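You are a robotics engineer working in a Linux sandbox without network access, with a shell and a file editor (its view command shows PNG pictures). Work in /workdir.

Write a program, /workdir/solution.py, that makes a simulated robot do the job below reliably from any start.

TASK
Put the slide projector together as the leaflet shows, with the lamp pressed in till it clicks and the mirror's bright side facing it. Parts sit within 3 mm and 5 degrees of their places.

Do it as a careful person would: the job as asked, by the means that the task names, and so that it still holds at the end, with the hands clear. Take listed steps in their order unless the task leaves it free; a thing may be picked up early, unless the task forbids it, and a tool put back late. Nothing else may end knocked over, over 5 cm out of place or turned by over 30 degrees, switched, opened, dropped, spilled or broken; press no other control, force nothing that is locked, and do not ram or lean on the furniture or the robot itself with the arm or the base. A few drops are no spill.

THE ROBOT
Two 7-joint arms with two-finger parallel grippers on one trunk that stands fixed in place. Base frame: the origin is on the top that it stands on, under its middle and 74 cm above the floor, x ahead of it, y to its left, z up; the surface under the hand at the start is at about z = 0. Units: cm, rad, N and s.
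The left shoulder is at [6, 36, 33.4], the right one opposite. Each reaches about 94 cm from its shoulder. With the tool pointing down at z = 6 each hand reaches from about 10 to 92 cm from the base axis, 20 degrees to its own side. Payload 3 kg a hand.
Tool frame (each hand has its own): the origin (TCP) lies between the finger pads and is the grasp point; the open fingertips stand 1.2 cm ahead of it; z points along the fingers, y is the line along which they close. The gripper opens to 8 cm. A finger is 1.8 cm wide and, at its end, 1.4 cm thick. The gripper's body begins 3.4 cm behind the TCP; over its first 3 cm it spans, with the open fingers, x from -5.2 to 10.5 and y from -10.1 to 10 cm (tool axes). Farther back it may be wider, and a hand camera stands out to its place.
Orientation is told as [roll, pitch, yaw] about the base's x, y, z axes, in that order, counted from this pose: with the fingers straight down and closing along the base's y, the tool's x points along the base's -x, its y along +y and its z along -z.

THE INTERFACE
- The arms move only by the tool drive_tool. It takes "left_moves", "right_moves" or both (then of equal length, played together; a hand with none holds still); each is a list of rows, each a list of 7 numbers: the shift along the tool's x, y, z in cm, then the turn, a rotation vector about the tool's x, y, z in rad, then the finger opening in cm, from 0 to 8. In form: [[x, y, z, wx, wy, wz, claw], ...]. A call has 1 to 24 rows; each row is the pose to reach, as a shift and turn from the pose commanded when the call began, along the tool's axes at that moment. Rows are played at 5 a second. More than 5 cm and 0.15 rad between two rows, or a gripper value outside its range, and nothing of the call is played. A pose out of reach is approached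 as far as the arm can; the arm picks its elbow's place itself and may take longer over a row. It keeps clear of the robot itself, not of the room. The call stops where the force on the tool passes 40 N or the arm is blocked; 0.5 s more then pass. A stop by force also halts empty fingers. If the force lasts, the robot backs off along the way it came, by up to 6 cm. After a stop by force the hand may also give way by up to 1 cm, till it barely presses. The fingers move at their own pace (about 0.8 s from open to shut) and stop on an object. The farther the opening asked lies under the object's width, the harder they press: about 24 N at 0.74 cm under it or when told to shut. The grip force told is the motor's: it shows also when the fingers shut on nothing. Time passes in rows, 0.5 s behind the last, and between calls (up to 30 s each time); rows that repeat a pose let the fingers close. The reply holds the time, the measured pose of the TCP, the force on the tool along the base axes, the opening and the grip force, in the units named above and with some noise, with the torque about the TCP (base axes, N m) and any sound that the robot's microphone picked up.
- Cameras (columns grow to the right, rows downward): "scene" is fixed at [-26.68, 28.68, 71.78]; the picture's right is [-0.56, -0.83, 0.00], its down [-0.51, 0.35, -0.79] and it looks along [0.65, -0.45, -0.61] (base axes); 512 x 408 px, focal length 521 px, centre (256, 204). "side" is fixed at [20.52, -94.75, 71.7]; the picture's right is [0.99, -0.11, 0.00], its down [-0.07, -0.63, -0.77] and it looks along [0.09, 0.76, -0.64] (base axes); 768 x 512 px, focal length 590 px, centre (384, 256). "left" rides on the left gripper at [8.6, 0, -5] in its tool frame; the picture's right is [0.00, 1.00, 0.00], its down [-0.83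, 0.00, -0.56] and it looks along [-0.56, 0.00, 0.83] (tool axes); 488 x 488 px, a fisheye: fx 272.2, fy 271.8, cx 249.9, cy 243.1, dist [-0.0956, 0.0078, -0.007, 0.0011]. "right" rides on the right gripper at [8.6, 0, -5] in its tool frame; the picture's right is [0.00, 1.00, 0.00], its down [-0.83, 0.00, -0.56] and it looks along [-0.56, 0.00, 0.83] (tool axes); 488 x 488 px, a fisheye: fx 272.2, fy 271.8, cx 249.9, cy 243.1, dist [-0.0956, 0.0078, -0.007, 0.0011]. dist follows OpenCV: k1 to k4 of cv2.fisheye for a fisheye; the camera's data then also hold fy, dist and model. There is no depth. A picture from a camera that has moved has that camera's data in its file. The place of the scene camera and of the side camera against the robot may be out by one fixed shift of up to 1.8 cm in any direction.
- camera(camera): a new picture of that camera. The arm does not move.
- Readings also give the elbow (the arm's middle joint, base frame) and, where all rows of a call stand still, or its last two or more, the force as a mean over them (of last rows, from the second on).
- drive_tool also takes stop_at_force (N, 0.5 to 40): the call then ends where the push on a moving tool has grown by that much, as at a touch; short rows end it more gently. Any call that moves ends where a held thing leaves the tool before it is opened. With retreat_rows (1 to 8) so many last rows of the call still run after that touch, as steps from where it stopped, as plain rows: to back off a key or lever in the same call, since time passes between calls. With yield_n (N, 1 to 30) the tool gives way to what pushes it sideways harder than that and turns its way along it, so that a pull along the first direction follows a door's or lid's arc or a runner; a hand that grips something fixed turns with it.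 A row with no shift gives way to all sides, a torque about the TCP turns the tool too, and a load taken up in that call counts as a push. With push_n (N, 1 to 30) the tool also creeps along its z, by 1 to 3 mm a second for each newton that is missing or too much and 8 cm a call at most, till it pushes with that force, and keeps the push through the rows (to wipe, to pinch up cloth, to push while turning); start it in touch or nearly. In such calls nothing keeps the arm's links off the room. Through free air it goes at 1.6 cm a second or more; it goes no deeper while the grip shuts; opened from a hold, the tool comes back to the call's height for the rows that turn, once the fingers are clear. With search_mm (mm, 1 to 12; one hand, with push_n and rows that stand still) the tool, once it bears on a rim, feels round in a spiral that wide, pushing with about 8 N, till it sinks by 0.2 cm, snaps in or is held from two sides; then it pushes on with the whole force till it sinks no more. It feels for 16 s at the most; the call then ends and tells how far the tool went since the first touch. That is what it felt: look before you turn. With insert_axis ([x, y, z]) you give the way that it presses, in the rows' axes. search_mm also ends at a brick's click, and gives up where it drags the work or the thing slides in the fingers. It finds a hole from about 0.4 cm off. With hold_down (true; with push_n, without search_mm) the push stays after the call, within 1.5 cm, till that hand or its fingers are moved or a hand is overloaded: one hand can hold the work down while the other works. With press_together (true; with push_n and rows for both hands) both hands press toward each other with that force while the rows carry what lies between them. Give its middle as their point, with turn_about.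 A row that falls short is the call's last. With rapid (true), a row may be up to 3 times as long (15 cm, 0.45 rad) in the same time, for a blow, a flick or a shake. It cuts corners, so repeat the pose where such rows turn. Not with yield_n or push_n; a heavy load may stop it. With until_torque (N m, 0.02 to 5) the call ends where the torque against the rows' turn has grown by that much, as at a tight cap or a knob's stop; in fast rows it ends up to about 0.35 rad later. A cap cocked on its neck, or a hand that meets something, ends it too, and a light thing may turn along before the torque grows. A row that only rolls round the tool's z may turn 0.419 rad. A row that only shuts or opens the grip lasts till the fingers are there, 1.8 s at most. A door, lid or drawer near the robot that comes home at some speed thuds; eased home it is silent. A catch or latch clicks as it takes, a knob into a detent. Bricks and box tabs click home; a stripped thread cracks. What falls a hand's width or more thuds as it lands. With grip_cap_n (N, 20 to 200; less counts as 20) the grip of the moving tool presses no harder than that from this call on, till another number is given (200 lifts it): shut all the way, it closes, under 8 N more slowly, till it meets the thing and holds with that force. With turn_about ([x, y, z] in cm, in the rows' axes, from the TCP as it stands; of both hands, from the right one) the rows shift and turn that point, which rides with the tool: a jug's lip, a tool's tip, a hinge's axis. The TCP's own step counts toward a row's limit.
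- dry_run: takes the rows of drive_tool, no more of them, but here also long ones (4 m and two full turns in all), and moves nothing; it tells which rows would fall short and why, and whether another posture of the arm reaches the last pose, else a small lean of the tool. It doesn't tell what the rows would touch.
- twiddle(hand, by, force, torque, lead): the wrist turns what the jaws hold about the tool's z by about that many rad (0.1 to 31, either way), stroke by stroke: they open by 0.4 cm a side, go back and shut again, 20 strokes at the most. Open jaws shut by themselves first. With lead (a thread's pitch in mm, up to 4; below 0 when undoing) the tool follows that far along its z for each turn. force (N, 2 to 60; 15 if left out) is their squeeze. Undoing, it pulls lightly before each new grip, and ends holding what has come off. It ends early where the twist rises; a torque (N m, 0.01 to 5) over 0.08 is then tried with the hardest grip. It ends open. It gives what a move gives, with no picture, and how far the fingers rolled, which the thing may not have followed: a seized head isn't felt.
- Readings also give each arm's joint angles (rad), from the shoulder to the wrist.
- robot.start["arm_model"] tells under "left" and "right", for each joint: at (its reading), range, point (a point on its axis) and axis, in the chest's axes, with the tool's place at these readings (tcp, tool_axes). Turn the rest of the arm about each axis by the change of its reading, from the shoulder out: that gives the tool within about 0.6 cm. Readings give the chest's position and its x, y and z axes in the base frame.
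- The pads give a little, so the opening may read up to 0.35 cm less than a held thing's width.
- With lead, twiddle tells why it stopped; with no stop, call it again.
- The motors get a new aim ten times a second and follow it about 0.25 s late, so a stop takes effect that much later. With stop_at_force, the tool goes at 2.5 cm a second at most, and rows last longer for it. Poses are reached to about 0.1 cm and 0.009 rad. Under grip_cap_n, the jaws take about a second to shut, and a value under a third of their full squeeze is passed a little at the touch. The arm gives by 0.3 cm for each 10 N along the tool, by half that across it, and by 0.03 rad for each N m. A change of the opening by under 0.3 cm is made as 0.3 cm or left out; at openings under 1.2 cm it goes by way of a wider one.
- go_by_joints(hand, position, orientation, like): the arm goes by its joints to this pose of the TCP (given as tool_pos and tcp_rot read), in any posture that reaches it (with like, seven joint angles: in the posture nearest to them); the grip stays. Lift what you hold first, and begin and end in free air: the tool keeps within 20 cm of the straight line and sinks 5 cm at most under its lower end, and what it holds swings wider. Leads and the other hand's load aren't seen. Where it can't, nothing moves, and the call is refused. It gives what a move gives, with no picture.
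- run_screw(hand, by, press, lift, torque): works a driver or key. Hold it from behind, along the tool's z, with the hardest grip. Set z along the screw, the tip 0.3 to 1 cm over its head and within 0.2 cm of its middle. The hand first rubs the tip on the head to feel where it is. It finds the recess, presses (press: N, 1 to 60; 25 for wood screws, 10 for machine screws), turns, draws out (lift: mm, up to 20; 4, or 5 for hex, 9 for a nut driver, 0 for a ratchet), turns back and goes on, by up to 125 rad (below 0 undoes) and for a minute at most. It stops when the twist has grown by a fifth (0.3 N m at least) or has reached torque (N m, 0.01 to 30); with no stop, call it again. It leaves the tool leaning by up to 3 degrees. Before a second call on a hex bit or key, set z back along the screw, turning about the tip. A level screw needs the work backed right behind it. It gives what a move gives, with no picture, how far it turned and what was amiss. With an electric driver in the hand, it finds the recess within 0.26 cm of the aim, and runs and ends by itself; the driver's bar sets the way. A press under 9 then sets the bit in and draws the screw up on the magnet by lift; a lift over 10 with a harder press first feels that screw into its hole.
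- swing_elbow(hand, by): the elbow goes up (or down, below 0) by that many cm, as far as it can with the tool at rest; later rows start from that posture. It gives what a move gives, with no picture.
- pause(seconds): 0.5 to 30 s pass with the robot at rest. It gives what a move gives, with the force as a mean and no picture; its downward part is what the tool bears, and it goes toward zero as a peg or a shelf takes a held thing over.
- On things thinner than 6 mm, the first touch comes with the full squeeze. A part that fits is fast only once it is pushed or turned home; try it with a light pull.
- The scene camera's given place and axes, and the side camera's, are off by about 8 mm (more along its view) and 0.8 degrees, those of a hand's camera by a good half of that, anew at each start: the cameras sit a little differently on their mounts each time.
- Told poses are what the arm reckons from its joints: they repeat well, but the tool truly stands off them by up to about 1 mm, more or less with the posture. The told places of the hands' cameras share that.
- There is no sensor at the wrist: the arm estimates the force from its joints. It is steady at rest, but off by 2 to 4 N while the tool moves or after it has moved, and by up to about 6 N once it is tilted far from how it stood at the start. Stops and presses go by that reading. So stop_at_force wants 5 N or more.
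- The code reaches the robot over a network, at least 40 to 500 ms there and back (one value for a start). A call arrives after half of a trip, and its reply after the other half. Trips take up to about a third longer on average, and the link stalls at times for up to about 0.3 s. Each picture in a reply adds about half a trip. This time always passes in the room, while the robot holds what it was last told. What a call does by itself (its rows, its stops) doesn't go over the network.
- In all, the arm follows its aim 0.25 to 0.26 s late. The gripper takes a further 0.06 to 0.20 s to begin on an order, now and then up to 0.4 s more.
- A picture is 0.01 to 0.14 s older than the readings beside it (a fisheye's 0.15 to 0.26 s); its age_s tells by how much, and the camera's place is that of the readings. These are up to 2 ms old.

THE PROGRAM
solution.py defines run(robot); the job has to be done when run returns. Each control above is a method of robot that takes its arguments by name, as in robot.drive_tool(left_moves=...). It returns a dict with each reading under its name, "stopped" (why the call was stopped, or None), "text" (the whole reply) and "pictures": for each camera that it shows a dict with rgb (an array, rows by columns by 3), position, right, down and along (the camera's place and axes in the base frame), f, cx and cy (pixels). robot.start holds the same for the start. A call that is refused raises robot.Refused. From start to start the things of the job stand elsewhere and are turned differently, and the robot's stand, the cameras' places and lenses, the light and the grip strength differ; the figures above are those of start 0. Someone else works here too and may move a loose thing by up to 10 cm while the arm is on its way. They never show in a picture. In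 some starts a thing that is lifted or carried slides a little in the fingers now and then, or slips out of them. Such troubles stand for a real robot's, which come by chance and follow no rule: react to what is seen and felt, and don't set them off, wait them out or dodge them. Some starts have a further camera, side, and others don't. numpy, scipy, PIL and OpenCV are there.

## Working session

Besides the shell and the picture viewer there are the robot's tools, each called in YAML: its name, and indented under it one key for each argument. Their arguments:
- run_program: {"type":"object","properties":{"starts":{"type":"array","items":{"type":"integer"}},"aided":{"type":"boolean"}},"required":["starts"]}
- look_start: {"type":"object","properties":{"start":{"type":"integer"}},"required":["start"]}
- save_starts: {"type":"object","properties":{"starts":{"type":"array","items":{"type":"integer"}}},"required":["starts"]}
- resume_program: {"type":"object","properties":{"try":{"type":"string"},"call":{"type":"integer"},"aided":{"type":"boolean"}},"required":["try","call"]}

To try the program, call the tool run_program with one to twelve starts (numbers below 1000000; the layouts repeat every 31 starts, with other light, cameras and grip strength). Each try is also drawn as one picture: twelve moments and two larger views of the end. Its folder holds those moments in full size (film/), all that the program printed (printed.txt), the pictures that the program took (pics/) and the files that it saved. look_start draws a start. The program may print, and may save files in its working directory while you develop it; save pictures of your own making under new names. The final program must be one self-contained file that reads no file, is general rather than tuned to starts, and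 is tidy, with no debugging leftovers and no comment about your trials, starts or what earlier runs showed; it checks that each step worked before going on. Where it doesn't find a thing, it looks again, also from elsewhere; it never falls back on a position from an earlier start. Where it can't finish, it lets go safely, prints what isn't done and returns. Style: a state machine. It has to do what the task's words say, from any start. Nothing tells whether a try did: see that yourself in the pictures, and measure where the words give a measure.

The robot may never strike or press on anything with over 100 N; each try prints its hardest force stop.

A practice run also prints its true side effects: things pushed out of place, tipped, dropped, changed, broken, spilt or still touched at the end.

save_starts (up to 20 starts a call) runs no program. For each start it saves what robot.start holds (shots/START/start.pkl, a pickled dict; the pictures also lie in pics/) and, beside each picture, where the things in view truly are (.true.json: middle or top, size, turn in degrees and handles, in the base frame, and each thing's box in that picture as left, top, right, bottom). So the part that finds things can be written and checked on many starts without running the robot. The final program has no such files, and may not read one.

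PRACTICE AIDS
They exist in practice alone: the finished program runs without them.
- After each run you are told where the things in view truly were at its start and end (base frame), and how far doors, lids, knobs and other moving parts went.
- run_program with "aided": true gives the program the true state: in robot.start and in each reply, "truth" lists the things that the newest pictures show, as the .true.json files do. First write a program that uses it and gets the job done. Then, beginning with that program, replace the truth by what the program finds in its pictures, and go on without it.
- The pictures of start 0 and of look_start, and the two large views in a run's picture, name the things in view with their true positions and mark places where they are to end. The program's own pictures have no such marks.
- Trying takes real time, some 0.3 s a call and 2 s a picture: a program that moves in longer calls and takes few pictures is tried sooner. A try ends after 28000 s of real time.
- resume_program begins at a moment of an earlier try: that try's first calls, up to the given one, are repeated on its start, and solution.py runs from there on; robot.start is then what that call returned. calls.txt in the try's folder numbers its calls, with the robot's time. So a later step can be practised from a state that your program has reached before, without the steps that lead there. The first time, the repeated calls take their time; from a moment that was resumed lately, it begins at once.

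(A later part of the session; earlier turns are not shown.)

```bash
cd /workdir && cat src/25_things.py src/28_scene.py
```

```text
# --------------------------------------------------------------------------
# The kit: what its parts look like, how they rest and where they can be held
# --------------------------------------------------------------------------

ALONG_X = turn(EY, math.pi / 2)
HALF_TURN = turn(EZ, math.pi)
SPINS = [turn(EZ, k * math.tau / 24) for k in range(24)]

# A rough grasp is only good for shifting a part out of a tight corner.
Grasp = collections.namedtuple('Grasp', 'pose width cost rough', defaults=[False])


@dataclasses.dataclass(eq=False)
class Kind:
    name: str
    shape: Shape
    solid: tuple                # boxes to keep clear of
    colour: str                 # the colour that gives it away ...
    span: float                 # ... within this distance of its origin
    girth: float                # the size of its finest feature
    rests: tuple = (np.eye(4),)  # how it may stand on the table, the usual way first
    level: float = 0.0          # the likely height of what it stands on
    play: tuple = (0.05, 0.003, 0.003)  # how far height and tilt may differ from that
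    axis: int = 0               # its axis that points the way it is turned
    twins: tuple = (np.eye(4),)  # turns that leave it the same
    grasps: tuple = ()

    @property
    def round(self):
        return self.axis == 2


@dataclasses.dataclass(eq=False)
class Thing:
    kind: Kind
    pose: np.ndarray
    fitted: bool = False

    @property
    def solid(self):
        return moved(self.pose, self.kind.solid)


def holds(point, approach, closing, *more):
    """The two grasps, half a turn apart, that come in along approach and close along closing."""
    return [Grasp(frame(point, approach, s * np.cross(closing, approach)), *more) for s in (1, -1)]


def leaning(angle):
    return np.array([math.sin(angle), 0, -math.cos(angle)])


def across(height, angle, depth):
    """The point and approach of a grasp whose fingertips reach so deep beyond a round body's axis."""
    back = max(0, 1.2 * math.sin(angle) + 0.9 * abs(math.cos(angle)) - depth)
    return (-back, 0, height), leaning(angle)


def rough_holds(width, length, depth):
    """Random grasps of a round body that lies on its side: skewed across it, or from end to end."""
    random, grasps = np.random.default_rng(0), []
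    for _ in range(900):
        height, lean, skew, roll, short = random.triangular(-1, 0, 1, 5) * (0.45 * length, 1.1, 0.95, 0.45, 0.7)
        point, approach = across(0, math.pi / 2 + lean, depth - abs(short))
        at = shift(z=height) @ turn(EZ, roll) @ turn(EX, skew)
        span = (width + 1.8 * abs(math.sin(skew))) / math.cos(skew)
        cost = 0.1 * height ** 2 + 4 * skew ** 2 + 2 * abs(short)
        grasps += [grasp._replace(pose=at @ grasp.pose) for grasp in holds(point, approach, EY, span, cost, True)]
    for _ in range(200):
        aside, lean, skew, roll, short = random.triangular(-1, 0, 1, 5) * (0.6, 1.1, 0.15, 0.2, 0.7)
        at = turn(EZ, lean) @ turn(EX, skew) @ turn(EY, roll) @ shift(depth - 1.2 - abs(short), aside)
        cost = 0.8 + 2 * abs(aside) + 5 * abs(skew) + 2 * abs(short)
        grasps += [grasp._replace(pose=at @ grasp.pose) for grasp in holds((0, 0, 0), EX, EZ, length, cost, True)]
    return [grasp._replace(width=round(4 * grasp.width) / 4) for grasp in grasps if grasp.width < 7]


def plate(name, colour, thickness, twins=(np.eye(4), HALF_TURN)):
    t = thickness / 2
    shape = Shape(block(colour, -t, t, -2.8, 2.8, -3, 2.8), block(colour, -t, t, -1.2, 1.2, 2.7, 4),
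                  drum(None, -t - 0.03, t + 0.03, 2.25, at=ALONG_X))
    grasps = []
    for angle in (0, 0.3, -0.3, 0.6, -0.6):
        for height, cost in ((1.25, 0), (2, 1.2), (2.8, 2.2)):
            grasps += holds((0, 0, height), leaning(angle), EY, 5.6, cost + 2 * abs(angle))
        grasps += holds((0, 0, 4), leaning(angle)[[1, 0, 2]], EX, thickness, 3 + 2 * abs(angle))
    for height, angle, side in itertools.product((0, 1.5, 2.5), (0.8, 1.0, 1.3, 1.57, 1.9), (np.eye(4), HALF_TURN)):
        grasps += [grasp._replace(pose=side @ grasp.pose)
                   for grasp in holds(*across(height, angle, t - 0.18), EY, 5.6, 4 + 0.2 * height)]
    rests = shift(z=3), shift(z=t) @ ALONG_X, shift(z=t) @ ALONG_X @ HALF_TURN
    return Kind(name, shape, boxes((-t, t, -2.8, 2.8, -3, 2.8), (-t, t, -1.2, 1.2, 2.8, 4)), colour, 3.5, 3.2,
                rests[:4 - len(twins)], 0.8, (0.3, 0.04, 0.04), twins=twins, grasps=grasps)


def lamp():
    shape = Shape(drum('brass', -3.32, -1.52, 0.95), drum('grey', -1.52, -0.9, 0.95, 1.29),
                  drum('grey', -0.9, 2.3, 1.29), drum('black', 2.3, 2.95, 1.25, 1.11),
                  drum('black', 2.95, 3.33, 1.11, 0.45), step=0.25)
    grasps = [grasp for height, angle in itertools.product((1.2, 0.4, 1.8), np.radians((0, 25, 40, 45, 55, 63, 68)))
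              for grasp in holds(*across(height, angle, 1.05), EY, 2.5, 0.3 * abs(height - 1.2))]
    grasps += rough_holds(2.5, 6.7, 1.05)
    return Kind('lamp', shape, boxes((-1.3, 1.3, -1.3, 1.3, -1.3, 3.35), (-0.9, 0.9, -0.9, 0.9, -3.35, -1.3)),
                'brass', 3.5, 2.6, (shift(z=1.3) @ ALONG_X, shift(z=3.33)), 0.4, (0.5, 0.12, 0.12), 2, SPINS, grasps)


def barrel():
    shape = Shape(drum('black', -3.35, 1.7, 1.76), drum('grey', -1.5, -0.74, 2.05), drum('grey', 1.7, 3.38, 2.13),
                  drum(None, 3.38, 3.41, 1.8), step=0.25)
    grasps = [grasp for depth, angle in itertools.product((1.7, 1.2, 0.7), np.radians(range(45, 136, 15)))
              for grasp in holds(*across(2.6, angle, depth), EY, 4.3, 2 * max(0, 1.2 - depth))]
    grasps += rough_holds(4.2, 6.8, 1.2)
    rests = shift(z=2.13) @ ALONG_X, shift(z=3.38), shift(z=3.38) @ ALONG_X @ ALONG_X
    return Kind('lens barrel', shape, boxes((-2.1, 2.1, -2.1, 2.1, -3.4, 3.4)), 'black', 2.0, 3.6,
                rests, 0.4, (0.5, 0.12, 0.12), 2, SPINS, grasps)


def hood():
    shape = Shape(block('cream', -8.54, 8.54, -3.48, 3.48, -3.9, 3.75), drum('black', 3.75, 5.95, 1.7, at=shift(-3.7)),
                  drum(None, 8.5, 8.57, 1.9, at=shift(z=-0.9) @ ALONG_X))
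    grasps = [grasp for x, angle in itertools.product((0, 2), (0, 0.3, -0.3, 0.55, -0.55))
              for grasp in holds((x, 0, 2.95), leaning(angle), EY, 7.0, 0.3 * x + 2 * abs(angle))]
    grasps += [Grasp(shift(-3.7) @ spin @ frame((0, 0, 5.3), leaning(angle), EX), 3.4, 2.5 + 2 * abs(angle), True)
               for spin, angle in itertools.product(SPINS[::2], (0, 0.35, -0.35))]
    return Kind('hood', shape, boxes((-8.55, 8.55, -3.5, 3.5, -3.9, 3.8), (-5.4, -2, -1.7, 1.7, 3.8, 6.2)), 'black',
                5.0, 5.0, (shift(z=3.9),), 0.5, (0.6, 0.12, 0.12), grasps=grasps)


def bed():
    fittings = [(x0, x1, s * 2.3, s * 3.2, 2.3, 5) for x0, x1 in ((-13.1, 3.3), (5.1, 7.3)) for s in (-1, 1)]
    fittings += [(9.25, 13, -2.35, 2.35, 2.3, 3.6), (9.25, 13, -2.35, -1.8, 2.3, 5.7), (9.25, 13, 1.8, 2.35, 2.3, 5.7)]
    shape = Shape(block('grey', -15.5, 15.5, -5.5, 5.5, 0, 2.1), block('grey', -15.5, 15.5, -5.5, 5.5, 2.1, 2.4, 0.3),
                  drum('grey', 2.3, 3.3, 1.6, at=shift(-8.6)),
                  *(block('grey', -13.04, 3.24, y - 0.15, y + 0.15, 2.3, 4.7) for y in (-3.02, 3.02)),
                  *(block(None, *span[:2], *sorted(span[2:4]), *span[4:]) for span in fittings[2:]),
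                  step=0.5, halo_below=2.5)
    solid = boxes((-15.5, 15.5, -5.5, 5.5, 0, 2.4), (-10.2, -7, -1.6, 1.6, 2.4, 3.4), *fittings)
    return Kind('bed', shape, solid, 'grey', 2.0, 8.0)


def board(name, half_width, holder, racks=()):
    cheeks = [(x + side - 0.25, x + side + 0.25, y - 2.25, y + 2.25, 0.7, 2.2) for x, y in racks for side in (-0.85, 0.85)]
    shape = Shape(block('board', -half_width, half_width, -15, 15, 0, 0.8),
                  block('grey', -4.5, 4.5, -14.85, -13.65, 0.7, 0.83), *(block(None, *span) for span in cheeks), step=0.7)
    solid = boxes((-half_width, half_width, -15, 15, 0, 0.8), holder,
                  *((x - 1.4, x + 1.4, y - 2.25, y + 2.25, 0, 2.2) for x, y in racks))
    return Kind(name, shape, solid, 'board', 6.0, 8.0, axis=1)


def leaflet():
    colour, corners = block('grey', 0, 0.1, -21, 21, 0, 29.7)
    solid = moved(turn(EY, 0.47), boxes((0, 14, -21.3, 21.3, -0.3, 30)))
    return Kind('leaflet', Shape((colour, apply(turn(EY, 0.47), corners)), step=1.0), solid, 'grey', 4.0, 12.0)


LEAFLET, BED, LAMP, HOOD, BARREL = leaflet(), bed(), lamp(), hood(), barrel()
MIRROR = plate('mirror', 'blue', 0.8, twins=(np.eye(4),))
CONDENSER = plate('condenser', 'black', 1.2)
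FILTER = plate('heat filter', 'green', 0.6)
CARRIER = plate('slide carrier', 'red', 0.9)
HOOD_BOARD = board('hood board', 10, (-2.6, 1.5, -9.6, -4.6, 0, 3.4))
GLASS_BOARD = board('glass board', 8, (-5.5, -2.5, -10.5, -7.5, 0, 1.8),
                    racks=((4, -9), (4, 0), (4, 9), (-4, 0), (-4, 9)))

LEVELS = (0, 0.8, 2.4)

# The leaflet's steps: each part and its place in the bed's frame, whose x is the light's way.
STEPS = [(LAMP, shift(-8.6, 0, 5.78)),
         (MIRROR, shift(-12.2, 0, 5.4)),
         (CONDENSER, shift(-4.8, 0, 5.4)),
         (CONDENSER, shift(2.2, 0, 5.4)),
         (FILTER, shift(-1.3, 0, 5.4)),
         (HOOD, shift(-4.9, 0, 6.3)),
         (CARRIER, shift(6.2, 0, 5.4)),
         (BARREL, shift(11.78, 0, 5.4) @ ALONG_X)]


def squared(kind, T):
    """The same pose of a round part, with its x axis pointing down as far as it can."""
    return frame(T[:3, 3], T[:3, 2], -EZ if abs(T[2, 2]) < 0.9 else EX) if kind.round else T


def levelled(kind, T):
    """The nearest pose in which a thing rests squarely on the table, on a board or on the bed."""
    T = squared(kind, T)
    rest = max(kind.rests, key=lambda rest: rest[2, :3] @ T[2, :3])
    upright = Rotation.align_vectors([EZ], [T[:3, :3] @ rest[2, :3]])[0].as_matrix()
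    height = min(np.add(LEVELS, rest[2, 3]), key=lambda z: abs(z - T[2, 3]))
    return pose((*T[:2, 3], height), upright @ T[:3, :3])


def misfit(kind, A, B):
    """Distance and angle between two poses of a part, its symmetry aside."""
    if kind.round:
        return gap(A, B)[0], math.acos(np.clip(A[:3, 2] @ B[:3, 2], -1, 1))
    return min((gap(A @ twin, B) for twin in kind.twins), key=lambda pair: pair[1])


# --------------------------------------------------------------------------
# What stands where
# --------------------------------------------------------------------------

WORK_AREA = (4, 72, -76, 36)
LEAST_MERIT = 0.33


def around(point, radius):
    return point[0] - radius, point[0] + radius, point[1] - radius, point[1] + radius


class Scene:
    """The things found so far."""

    def __init__(self):
        self.things = []

    def others(self, *left_out):
        return [thing for thing in self.things if thing not in left_out]

    def obstacles(self, *left_out):
        return joined(thing.solid for thing in self.others(*left_out))

    def loose(self, kind=None):
        """The parts that are not fitted yet, all of them or those of one kind."""
        return [thing for thing in self.things if thing.kind.grasps and not thing.fitted and kind in (None, thing.kind)]

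    def find(self, kind, views, area=WORK_AREA, anyhow=False):
        """Search the views for one more thing of a kind, standing as usual or anyhow; return it, or None."""
        rests = [shift(z=kind.level) @ kind.rests[0]]
        if anyhow:
            rests = [shift(z=level) @ rest for rest in kind.rests for level in LEVELS]
        T, merit = Matcher(kind.shape, views, self.things).search(kind, rests, area)
        if merit < LEAST_MERIT:
            return None
        self.things.append(Thing(kind, squared(kind, T)))
        return self.things[-1]

    def follow(self, part, view):
        """Fit a loose part to a view, at rest or else leaning; tell whether it is still about where it was."""
        kind, others = part.kind, self.others(part)
        matcher = Matcher(kind.shape, [view], others)
        T, merit = matcher.best_near([part.pose], np.array([0.3, 0.3, 0.3, 0.06, 0.06, 0.08]))
        at_rest = matcher.best_near([levelled(kind, T)], np.array([0.3, 0.3, 0.02, 0.004, 0.004, 0.08]))
        if at_rest[1] > 0.93 * merit:
            T, merit = at_rest
        if merit < LEAST_MERIT:
            return False
        part.pose = squared(kind, T)
        if kind is MIRROR and bright_side(part.pose, view, others) < -0.2:
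            part.pose = part.pose @ HALF_TURN
        return True

    def follow_held(self, view, rough):
        """Fit the grip of the part in the view's own hand; tell whether the part is seen there."""
        arm, part = view.arm, view.arm.held
        matcher = Matcher(part.kind.shape, [view], self.others(part))
        spread = np.array([0.6, 0.1, 0.6, 0.1, 0.25, 0.3] if rough else [0.6, 0.04, 0.6, 0.015, 0.15, 0.015])
        T, merit = matcher.best_near([part.pose, shift(z=-1.2) @ part.pose], spread, arm.tool)
        if merit < 1.3 * LEAST_MERIT:
            swung = [shift(z=-drop) @ arm.tool @ turn(EY, angle) @ arm.grip
                     for drop in (0, 2) for angle in (-1, -0.5, 0.5, 1)]
            T, merit = matcher.best_near([T, *swung], spread, arm.tool)
        if merit < LEAST_MERIT:
            return False
        part.pose, arm.grip = T, inv(arm.tool) @ T
        if part.kind is MIRROR and bright_side(T, view, self.others(part)) < -0.2:
            part.pose, arm.grip = T @ HALF_TURN, arm.grip @ HALF_TURN
        return True

    def update(self, view, wanted=None):
        """Follow the wanted part and those that a view shows well; one that has gone is searched for nearby."""
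        gone = [part for part in self.loose() if (part is wanted or view.shows_well(part, self.others(part)))
                and not self.follow(part, view)]
        self.things = self.others(*gone)
        for part in gone:
            found = self.find(part.kind, [view], around(part.pose[:, 3], 13), anyhow=True)
            if found and not self.follow(found, view):
                self.things.remove(found)

    def clear_spots(self, obstacles, bed, count=5):
        """Places on the bare table, near the bed, with room around them."""
        grid = np.stack(np.meshgrid(np.arange(16, bed[0, 3] + 26, 2), np.arange(-48, 49, 2) + bed[1, 3], [0]), -1)
        grid = grid.reshape(-1, 3)
        room = point_gaps(grid + EZ / 2, joined([obstacles, STAND, FENCE]))
        merit = np.minimum(room, 11) - 0.08 * np.linalg.norm(grid - bed[:3, 3], axis=1)
        spots = []
        while len(spots) < count:
            spots.append(grid[np.argmax(merit)])
            merit[np.linalg.norm(grid - spots[-1], axis=1) < 13] = -np.inf
        return spots


def bright_side(T, view, others):
    """From 1 where the view shows the mirror's bright side to be its +x side, to -1 for its -x side."""
    eye = apply(inv(T), view.pose[:3, 3])
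    side = np.sign(eye[0])
    window = apply(T, [(0.45 * side, y, z) for y in np.linspace(-1.2, 1.2, 7) for z in np.linspace(-0.8, 1.4, 7)])
    local = apply(inv(view.pose), window)
    pixels = view.pixels(local)
    seen = view.open_depth(pixels, others) > np.linalg.norm(local, axis=1)
    if seen.mean() < 0.4 or abs(unit(eye)[0]) < 0.25:
        return 0.0
    x, y = (pixels[seen] + 0.5).astype(int).T
    return side * (1 - 2 * view.chance[y, x, list(COLOURS).index('blue')].mean())
```

```bash
cd /workdir && cat src/30_arm.py src/35_plan.py
```

```text
# --------------------------------------------------------------------------
# Moving an arm
# --------------------------------------------------------------------------

class Trouble(Exception):
    """A step went wrong; the job looks again and goes on."""


def robot_stand():
    """The mast between the arms, and their feet."""
    solids = [boxes((-5, 5, -5, 5, 0, 7), (-14, 6.8, -3.2, 3.2, 7, 9.5)),
              moved(shift(-0.2, 0, 9) @ turn(EY, -0.22), boxes((-2.2, 2.2, -2, 2, 0, 100)))]
    for y in (-36, 36):
        solids.append(moved(shift(y=y), boxes((-10, 6, -9.6, 9.6, 0, 4), (-8, 12, -6, 6, 0, 12))))
    return joined(solids)


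STAND = robot_stand()
OPEN_HAND = hand_solid(8)
TABLE = boxes((-50, 120, -130, 80, -10, 0))
# The room around the table is not surveyed, so the arms stay within these bounds.
FENCE = joined([boxes((-90, 130, 47.5, 70, 0, 150), (-90, -34, -130, 70, 0, 150),
                      (-90, 130, -130, -100, 0, 150), (88, 130, -130, 70, 0, 150))])
# Between tasks the hands keep above anything that may stand on the table.
ANY_PART = boxes((-20, 80, -100, 50, -10, 11))
SAFE_HEIGHT = 13.0
PARKED = {'left': np.array([0.1, -0.45, 0.25, 2.1, 0.0, 1.45, 0.0]),
          'right': np.array([0.35, -0.7, -0.8, 2.1, -0.45, 1.55, -0.4])}


class Arm:
    """One arm: its readings, its camera, and moves that keep clear of what is known."""

    def __init__(self, robot, side):
        self.robot, self.side = robot, side
        self.chain = Chain(side, robot.start)
        self.other = None
        self.opening = 8.0
        self.held, self.grip = None, None
        self.mount, self.wood = np.eye(4), WOOD
        self.read(robot.start)
        self.aim = self.tool

    def read(self, reply):
        get = lambda name: np.array(reply[f'{self.side}_{name}'], float)
        self.tool = pose(get('tool_pos'), Rotation.from_euler('xyz', get('tcp_rot')).as_matrix()) @ TOOL_DOWN
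        self.joints, self.force = get('joint angles'), get('wrist_force')
        self.width = float(get('grip_width'))
        self.reply, self.heard = reply, reply.get('heard') or ''
        if self.held:
            self.held.pose = self.tool @ self.grip

    # Planning

    def solid(self, opening=None):
        """The hand and its load, in the tool frame."""
        load = [moved(self.grip, self.held.kind.solid)] if self.held else []
        return joined([hand_solid(self.width if opening is None else opening)] + load)

    def in_sight(self):
        """The parts of the robot that may stand in the way of this hand's camera."""
        hand = joined([moved(self.tool, hand_solid(self.width)), moved(self.other.tool, self.other.solid()), STAND])
        balls = np.concatenate([self.chain.balls(self.joints)[:6], self.other.chain.balls(self.other.joints)])
        radii = np.r_[ARM_BALLS[:6, 4], ARM_BALLS[:, 4]]
        return joined([hand, (np.array([pose(ball) for ball in balls]), 0.9 * np.outer(radii, [1, 1, 1]))])

    def room(self, q, obstacles, solid=None, other=None):
        """Clearance of each posture, the other arm parked or as given; with a solid, the hand's too."""
        q = np.atleast_2d(q)
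        other = PARKED[self.other.side] if other is None else other
        balls, others, radii = self.chain.balls(q), self.other.chain.balls(other), ARM_BALLS[:, 4]
        around = joined([obstacles, STAND, TABLE, FENCE, moved(self.other.chain.tool(other), OPEN_HAND)])
        gaps = (point_gaps(balls[:, 7:], around) - radii[7:]).min(1)
        apart = np.linalg.norm(balls[:, 7:, None] - others, axis=-1) - radii[7:, None] - radii
        gaps = np.minimum(gaps, apart.min((1, 2)) - 1)
        apart = np.linalg.norm(balls[:, 17:, None] - balls[:, None, :9], axis=-1) - radii[17:, None] - radii[:9]
        gaps = np.minimum(gaps, apart.min((1, 2)))
        tools = self.chain.tool(q)
        near = np.concatenate([balls[:, :10], np.broadcast_to(others, balls.shape)], 1)
        near = (near - tools[:, None, :3, 3]) @ tools[:, :3, :3]
        gaps = np.minimum(gaps, (point_gaps(near, solid or OPEN_HAND) - np.r_[radii[:10], radii]).min(1) - 2.3)
        return np.minimum(gaps, box_gaps(tools, solid, around)) if solid else gaps

    def strain(self, q, near=None):
        """How awkward postures are: near a limit, twisted, stretched, or far from another."""
        slack = np.minimum(q - self.chain.low, self.chain.high - q)
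        cost = (np.maximum(0.4 - slack, 0) ** 2).sum(-1) * 12 + 0.35 * q[..., 2] ** 2 + 0.1 * q[..., 4] ** 2
        cost += 0.3 * np.maximum(np.abs(q[..., 0]) - 1.3, 0) ** 2 + 4 * np.maximum(1.1 - q[..., 3], 0) ** 2
        return cost if near is None else cost + 0.08 * ((q - near) ** 2).sum(-1)

    def ease(self, T, near=None):
        """The least strain at a tool pose, whatever is in the way."""
        return self.strain(self.chain.postures(T, 80), near).min(initial=math.inf)

    def posture_for(self, T, obstacles, near=None, solid=None):
        """(cost, posture) of the easiest clear posture at a tool pose, or None."""
        q = self.chain.postures(T)
        q = q[(self.chain.slack(q) > 0.06) & (q[:, 3] > 0.75)]
        if not len(q):
            return None
        cost = self.strain(q, near)
        order = np.argsort(cost)
        order = order[np.unique((np.linspace(0, 1, 20) ** 2 * (len(order) - 1)).astype(int))]
        gaps = self.room(q[order], obstacles, solid)
        cost = np.where(gaps > 1.0, cost[order] + 0.4 * np.maximum(3.5 - gaps, 0), np.inf)
        best = np.argmin(cost)
        return (cost[best], q[order[best]]) if np.isfinite(cost[best]) else None

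    def viewpoint(self, target, distance, obstacles, dislike=lambda camera: 0):
        """(cost, posture) that shows a point to the hand's camera from above, or None."""
        options = []
        for yaw, lean, roll, (scale, high) in itertools.product(
                np.arange(14) * math.tau / 14, (-0.15, 0.15, 0.45, 0.75), (0, -0.35, 0.35), ((1, 0.2), (1.35, 0.3))):
            ray = scale * distance * np.array([0, -math.sin(high), math.cos(high)])
            T = pose(target) @ turn(EZ, yaw) @ turn(EY, lean) @ turn(EX, roll) @ TOOL_DOWN
            T = T @ pose(-apply(HAND_CAMERA, ray))
            camera = T @ HAND_CAMERA
            slant = 1 - unit(camera[:3, 3] - target)[2]
            options.append((dislike(camera) + 3 * (scale - 1) + 0.3 * abs(roll) + 3 * slant + (1 + camera[2, 2]), T))

        def weigh(T):
            sight = np.linspace(target, (T @ HAND_CAMERA)[:3, 3], 12)[3:]
            clear = point_gaps(sight, STAND).min() > 1
            return clear and self.posture_for(T, obstacles, self.joints, self.solid())

        return cheapest(options, weigh, lambda T: self.ease(T, self.joints), 10)

    def route(self, goal, obstacles):
        """Way points in joint space to a posture: straight, in a low arch, or else round about."""
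        ends, solid, other = np.array([self.joints, goal]), self.solid(), self.other.joints
        sink = min(0, box_gaps(self.chain.tool(ends), solid, ANY_PART).min() - 2)
        obstacles = joined([obstacles, moved(shift(z=sink), ANY_PART)])
        margin = min(2.0, self.room(ends, obstacles, solid, other).min() - 0.25)

        def free(a, b):
            steps = np.linspace(0, 1, 2 + int(np.abs(b - a).max() / 0.035))[:, None]
            return all(self.room(a + part * (b - a), obstacles, solid, other).min() > margin
                       for part in (steps[len(steps) // 2::8], steps))

        if free(*ends):
            return [goal]
        for rise, points in itertools.product((3, 6, 10, 16), ([ends.mean(0)], ends)):
            lifted = [self.chain.follow(q, [shift(z=rise) @ self.chain.tool(q)]) for q in points]
            if all(path is not None and self.chain.slack(path[-1]) > 0.05 for path in lifted):
                path = [self.joints, *(path[-1] for path in lifted), goal]
                if all(map(free, path, path[1:])):
                    return path[1:]
        return self.detour(goal, free)

    def detour(self, goal, free):
        """Way points found by two random trees, with short cuts."""
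        random = np.random.default_rng(0)
        trees = [[(self.joints, None)], [(goal, None)]]
        for k in range(500):
            side = k % 2
            middle = (self.joints, goal)[side] + random.uniform(0, 0.6) * (goal - self.joints) * (1 - 2 * side)
            spread = 0.08 + k / 350
            sample = middle + spread * (random.normal(size=7) + [0, -1.5, 0, -0.5, 0, 1, 0])
            sample = np.clip(sample, self.chain.low + 0.1, self.chain.high - 0.1)
            nodes = [min(tree, key=lambda node: np.linalg.norm(node[0] - sample)) for tree in trees]
            if not free(nodes[side][0], sample):
                continue
            trees[side].append((sample, nodes[side]))
            if free(sample, nodes[1 - side][0]):
                path = [sample]
                for end, node in zip((0, 1), nodes):
                    while node:
                        path.insert(end * len(path), node[0])
                        node = node[1]
                short, at = [], 0
                while at < len(path) - 1:
                    at = next(n for n in range(len(path) - 1, at, -1) if n == at + 1 or free(path[at], path[n]))
                    short.append(path[at])
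                return short
        raise Trouble(f'the {self.side} arm finds no clear way')

    # Acting

    def travel(self, goal, obstacles):
        """Go by the joints to a posture."""
        for point in self.route(goal, obstacles):
            begin = self.joints
            count = math.ceil((np.abs(point - begin) / [0.9, 0.9, 0.9, 0.9, 1.2, 1.2, 2.4]).max())
            for k in range(1, count + 1):
                self.go_by_joints(begin + (point - begin) * k / count)

    def go_by_joints(self, q, halvings=2):
        """One stretch of a route; a refused one is halved, and in the end driven straight."""
        T = self.chain.tool(q)
        angles = Rotation.from_matrix((T @ TOOL_DOWN)[:3, :3]).as_euler('xyz')
        try:
            self.read(self.robot.go_by_joints(hand=self.side, position=T[:3, 3].tolist(),
                                              orientation=angles.tolist(), like=q.tolist()))
            self.aim = T
        except self.robot.Refused:
            if halvings:
                for part in ((self.joints + q) / 2, q):
                    self.go_by_joints(part, halvings - 1)
            else:
                self.drive(T)
        if self.reply['stopped'] or gap(T, self.tool)[0] > 1:
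            self.aim = self.tool
            raise Trouble(f'the {self.side} arm was stopped on its way: {self.reply["stopped"]}')

    def can_drive(self, poses):
        """Whether the robot itself finds the straight way through the poses within reach."""
        rows = [untwist(inv(self.aim) @ T).tolist() + [self.opening] for T in poses]
        return 'would fall short' not in self.robot.dry_run(**{f'{self.side}_moves': rows})['text']

    def drive(self, goal, opening=None, step=3.0, rest=0, **options):
        """Move the tool straight to a pose; tell whether it got there."""
        if opening is not None:
            self.opening = float(opening)
        while True:
            x = untwist(inv(self.aim) @ goal)
            count = max(1, math.ceil(max(np.linalg.norm(x[:3]) / step, np.linalg.norm(x[3:]) / 0.12)))
            rows = [(x * min(k, count) / count).tolist() + [self.opening] for k in range(1, count + rest + 1)][:24]
            self.read(self.robot.drive_tool(**{f'{self.side}_moves': rows}, **options))
            self.aim = self.aim @ twist(np.array(rows[-1][:6]))
            if self.reply['stopped'] or gap(self.aim, self.tool)[0] > 1:
                self.aim = self.tool
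                return False
            if count <= 24:
                return True

    def set_jaws(self, opening):
        self.drive(self.aim, opening, rest=2)

    def clearance(self):
        """The height of the lowest point of the hand and its load."""
        return box_gaps(self.tool[None], self.solid(), TABLE, far=100)[0]

    def rise(self):
        """Go straight up to the safe height."""
        if self.clearance() < SAFE_HEIGHT - 1:
            self.drive(shift(z=SAFE_HEIGHT - self.clearance()) @ self.aim, step=1)

    def lay_down(self):
        """Go straight down till the load or the hand touches, let go and rise again."""
        held, self.held = self.held, None
        self.drive(shift(z=-self.clearance()) @ self.aim, step=0.5, stop_at_force=6)
        held.pose = self.tool @ self.grip
        self.set_jaws(min(8, self.width + 2))
        self.rise()

    def look(self):
        """A picture from the hand's camera, taken at rest."""
        self.drive(self.aim)
        picture = self.robot.camera(camera=self.side)['pictures'][self.side]
        return View(self, picture)


# --------------------------------------------------------------------------
# Choosing an arm, a grasp and the ways in and out
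# --------------------------------------------------------------------------

Move = collections.namedtuple('Move', 'arm grasp take put target final', defaults=[True])


class Way(collections.namedtuple('Way', 'posture poses opening')):
    """A posture above a part, the tool's poses from there down to it, and the jaws' opening."""

    def moved_to(self, T):
        return self._replace(poses=[pose(P[:3, 3] - self.poses[-1][:3, 3]) @ T for P in self.poses])


class Planner:
    """Plans how to bring one part from a pose to one of some targets."""

    def __init__(self, arms, kind, obstacles, shunned):
        self.arms, self.kind, self.obstacles, self.shunned = arms, kind, obstacles, shunned
        self.around = joined([obstacles, STAND, TABLE, FENCE])
        body = tuple(part[6:] for part in hand_solid(0))
        gaps = box_gaps(np.array([grasp.pose for grasp in kind.grasps]), body, kind.solid)
        self.grasps = [grasp for grasp, room in zip(kind.grasps, gaps) if room > 0.2]
        self.puts = {}

    def crowding(self, tools, opening):
        """The cost of how near the hand comes to things at each pose; inf where it can't be."""
        cost = np.full(len(tools), np.inf)
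        hand = hand_solid(opening)
        index = np.flatnonzero(tools[:, 2, 2] < -0.25)
        fingers = box_gaps(tools[index], tuple(part[:6] for part in hand), self.around, 0.6)
        index, fingers = index[fingers > 0.15], fingers[fingers > 0.15]
        body = box_gaps(tools[index], tuple(part[6:] for part in hand), self.around, 1.5)
        cost[index] = np.where(body > 0.3, 2 * np.maximum(0.35 - fingers, 0) + 1.2 * (1.5 - body) ** 2, np.inf)
        return cost

    def still_clear(self, way):
        """Whether the hand keeps off everything along a way."""
        tools = np.array([between(A, B, s) for A, B in zip(way.poses, way.poses[1:]) for s in (0.25, 0.5, 0.75, 1)])
        return box_gaps(tools, hand_solid(way.opening), self.around, 1).min() > 0.03

    def way(self, arm, at, grasp, opening, slants):
        """(cost, way) for the tool to come down to the part at a pose from a clear posture above, or None."""
        T, load = at @ grasp.pose, moved(inv(grasp.pose), self.kind.solid)
        posture = arm.posture_for(T, self.obstacles)
        if posture is None:
            return None
        hand = hand_solid(opening)
        rise = max(6, SAFE_HEIGHT - apply(at, self.kind.shape.corners)[:, 2].min())
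        for slant in slants:
            poses = [shift(z=2) @ T, pose(2 * EZ + (rise - 2) * unit((1 - slant) * EZ - slant * T[:3, 2])) @ T]
            path = arm.chain.follow(posture[1], poses)
            if path is None or arm.chain.slack(path).min() < 0.05 or arm.room(path, self.obstacles).min() < 0.7:
                continue
            gaps = box_gaps(arm.chain.tool(path), hand, self.around)
            if gaps.min() > 0.2 and arm.room(path[-1], self.obstacles, joined([hand, load])).min() > 0.7:
                return posture[0] + arm.strain(path[-1]) + 0.3 * slant, Way(path[-1], [*poses[::-1], T], opening)
        return None

    def put(self, arm, grasp, targets):
        """(cost, (way, target)) for the best of the targets, each given with a cost, or None."""
        key = arm.side, id(grasp), id(targets)
        if targets and key not in self.puts:
            costs, poses = (np.array(column) for column in zip(*targets))
            tools, options = poses @ grasp.pose, []
            for spare in (1.0, 0.5):
                opening = min(8, grasp.width + spare)
                total = costs + self.crowding(tools, opening) + (1 - spare) + 0.6 * (1 + tools[:, 2, 2])
                options += [(cost, (target, opening)) for cost, target in zip(total, poses)]

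            def weigh(option):
                target, opening = option
                way = self.way(arm, target, grasp, opening, (0,))
                return way and (way[0], (way[1], target))

            self.puts[key] = cheapest(options, weigh, lambda option: arm.ease(option[0] @ grasp.pose), 3), grasp, targets
        return self.puts[key][0] if targets else None

    def move(self, T, targets, rough=False, patience=20):
        """(cost, move) from the part's pose T, or None."""
        spins = self.kind.twins if self.kind.round else [np.eye(4)]
        pairs = [(grasp, T @ spin) for grasp in self.grasps if not grasp.rough for spin in spins]
        pairs += [(grasp, T) for grasp in self.grasps if grasp.rough and rough]
        options = []
        for width, spare in itertools.product({grasp.width for grasp, _ in pairs}, (1.8, 0.9)):
            group = [pair for pair in pairs if pair[0].width == width]
            tools = np.array([at @ grasp.pose for grasp, at in group])
            opening = min(8, width + spare)
            costs = self.crowding(tools, opening) + (1.8 - spare) + 4 * tools[:, 2, 1] ** 2 + 0.6 * (1 + tools[:, 2, 2])
            options += [(cost + grasp.cost + self.shunned[arm.side, id(grasp)], (arm, grasp, at, opening))
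                        for cost, (grasp, at) in zip(costs, group) for arm in self.arms]

        def weigh(option):
            arm, grasp, at, opening = option
            take = self.way(arm, at, grasp, opening, (0, 0.5, 1))
            put = take and self.put(arm, grasp, targets)
            return put and (take[0] + put[0], Move(arm, grasp, take[1], *put[1]))

        return cheapest(options, weigh, lambda option: option[0].ease(option[2] @ option[1].pose), patience)

    def rests(self, spots):
        """Poses in which the part can be laid down on the spots."""
        poses = np.array([flat(*spot, yaw) @ rest for spot in spots for yaw in np.arange(8) * math.tau / 8
                          for rest in self.kind.rests[:1 if self.kind.round else None]])
        return poses[box_gaps(poses, self.kind.solid, self.obstacles) > 2]

    def stops(self, targets, spots):
        """The rests from which one move reaches a target, each with the cost of that move."""
        onward = [(self.move(rest, targets, patience=3), rest) for rest in self.rests(spots)]
        return [(move[0], rest) for move, rest in onward if move]

    def relay(self, T, targets, spots):
        """(cost, move) that lays the part down on a spot one or two moves from a target, or None."""
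        for _ in range(2):
            targets = self.stops(targets, spots)
            best = targets and self.move(T, targets, rough=True)
            if best:
                return best[0], best[1]._replace(final=False)
        return None
```

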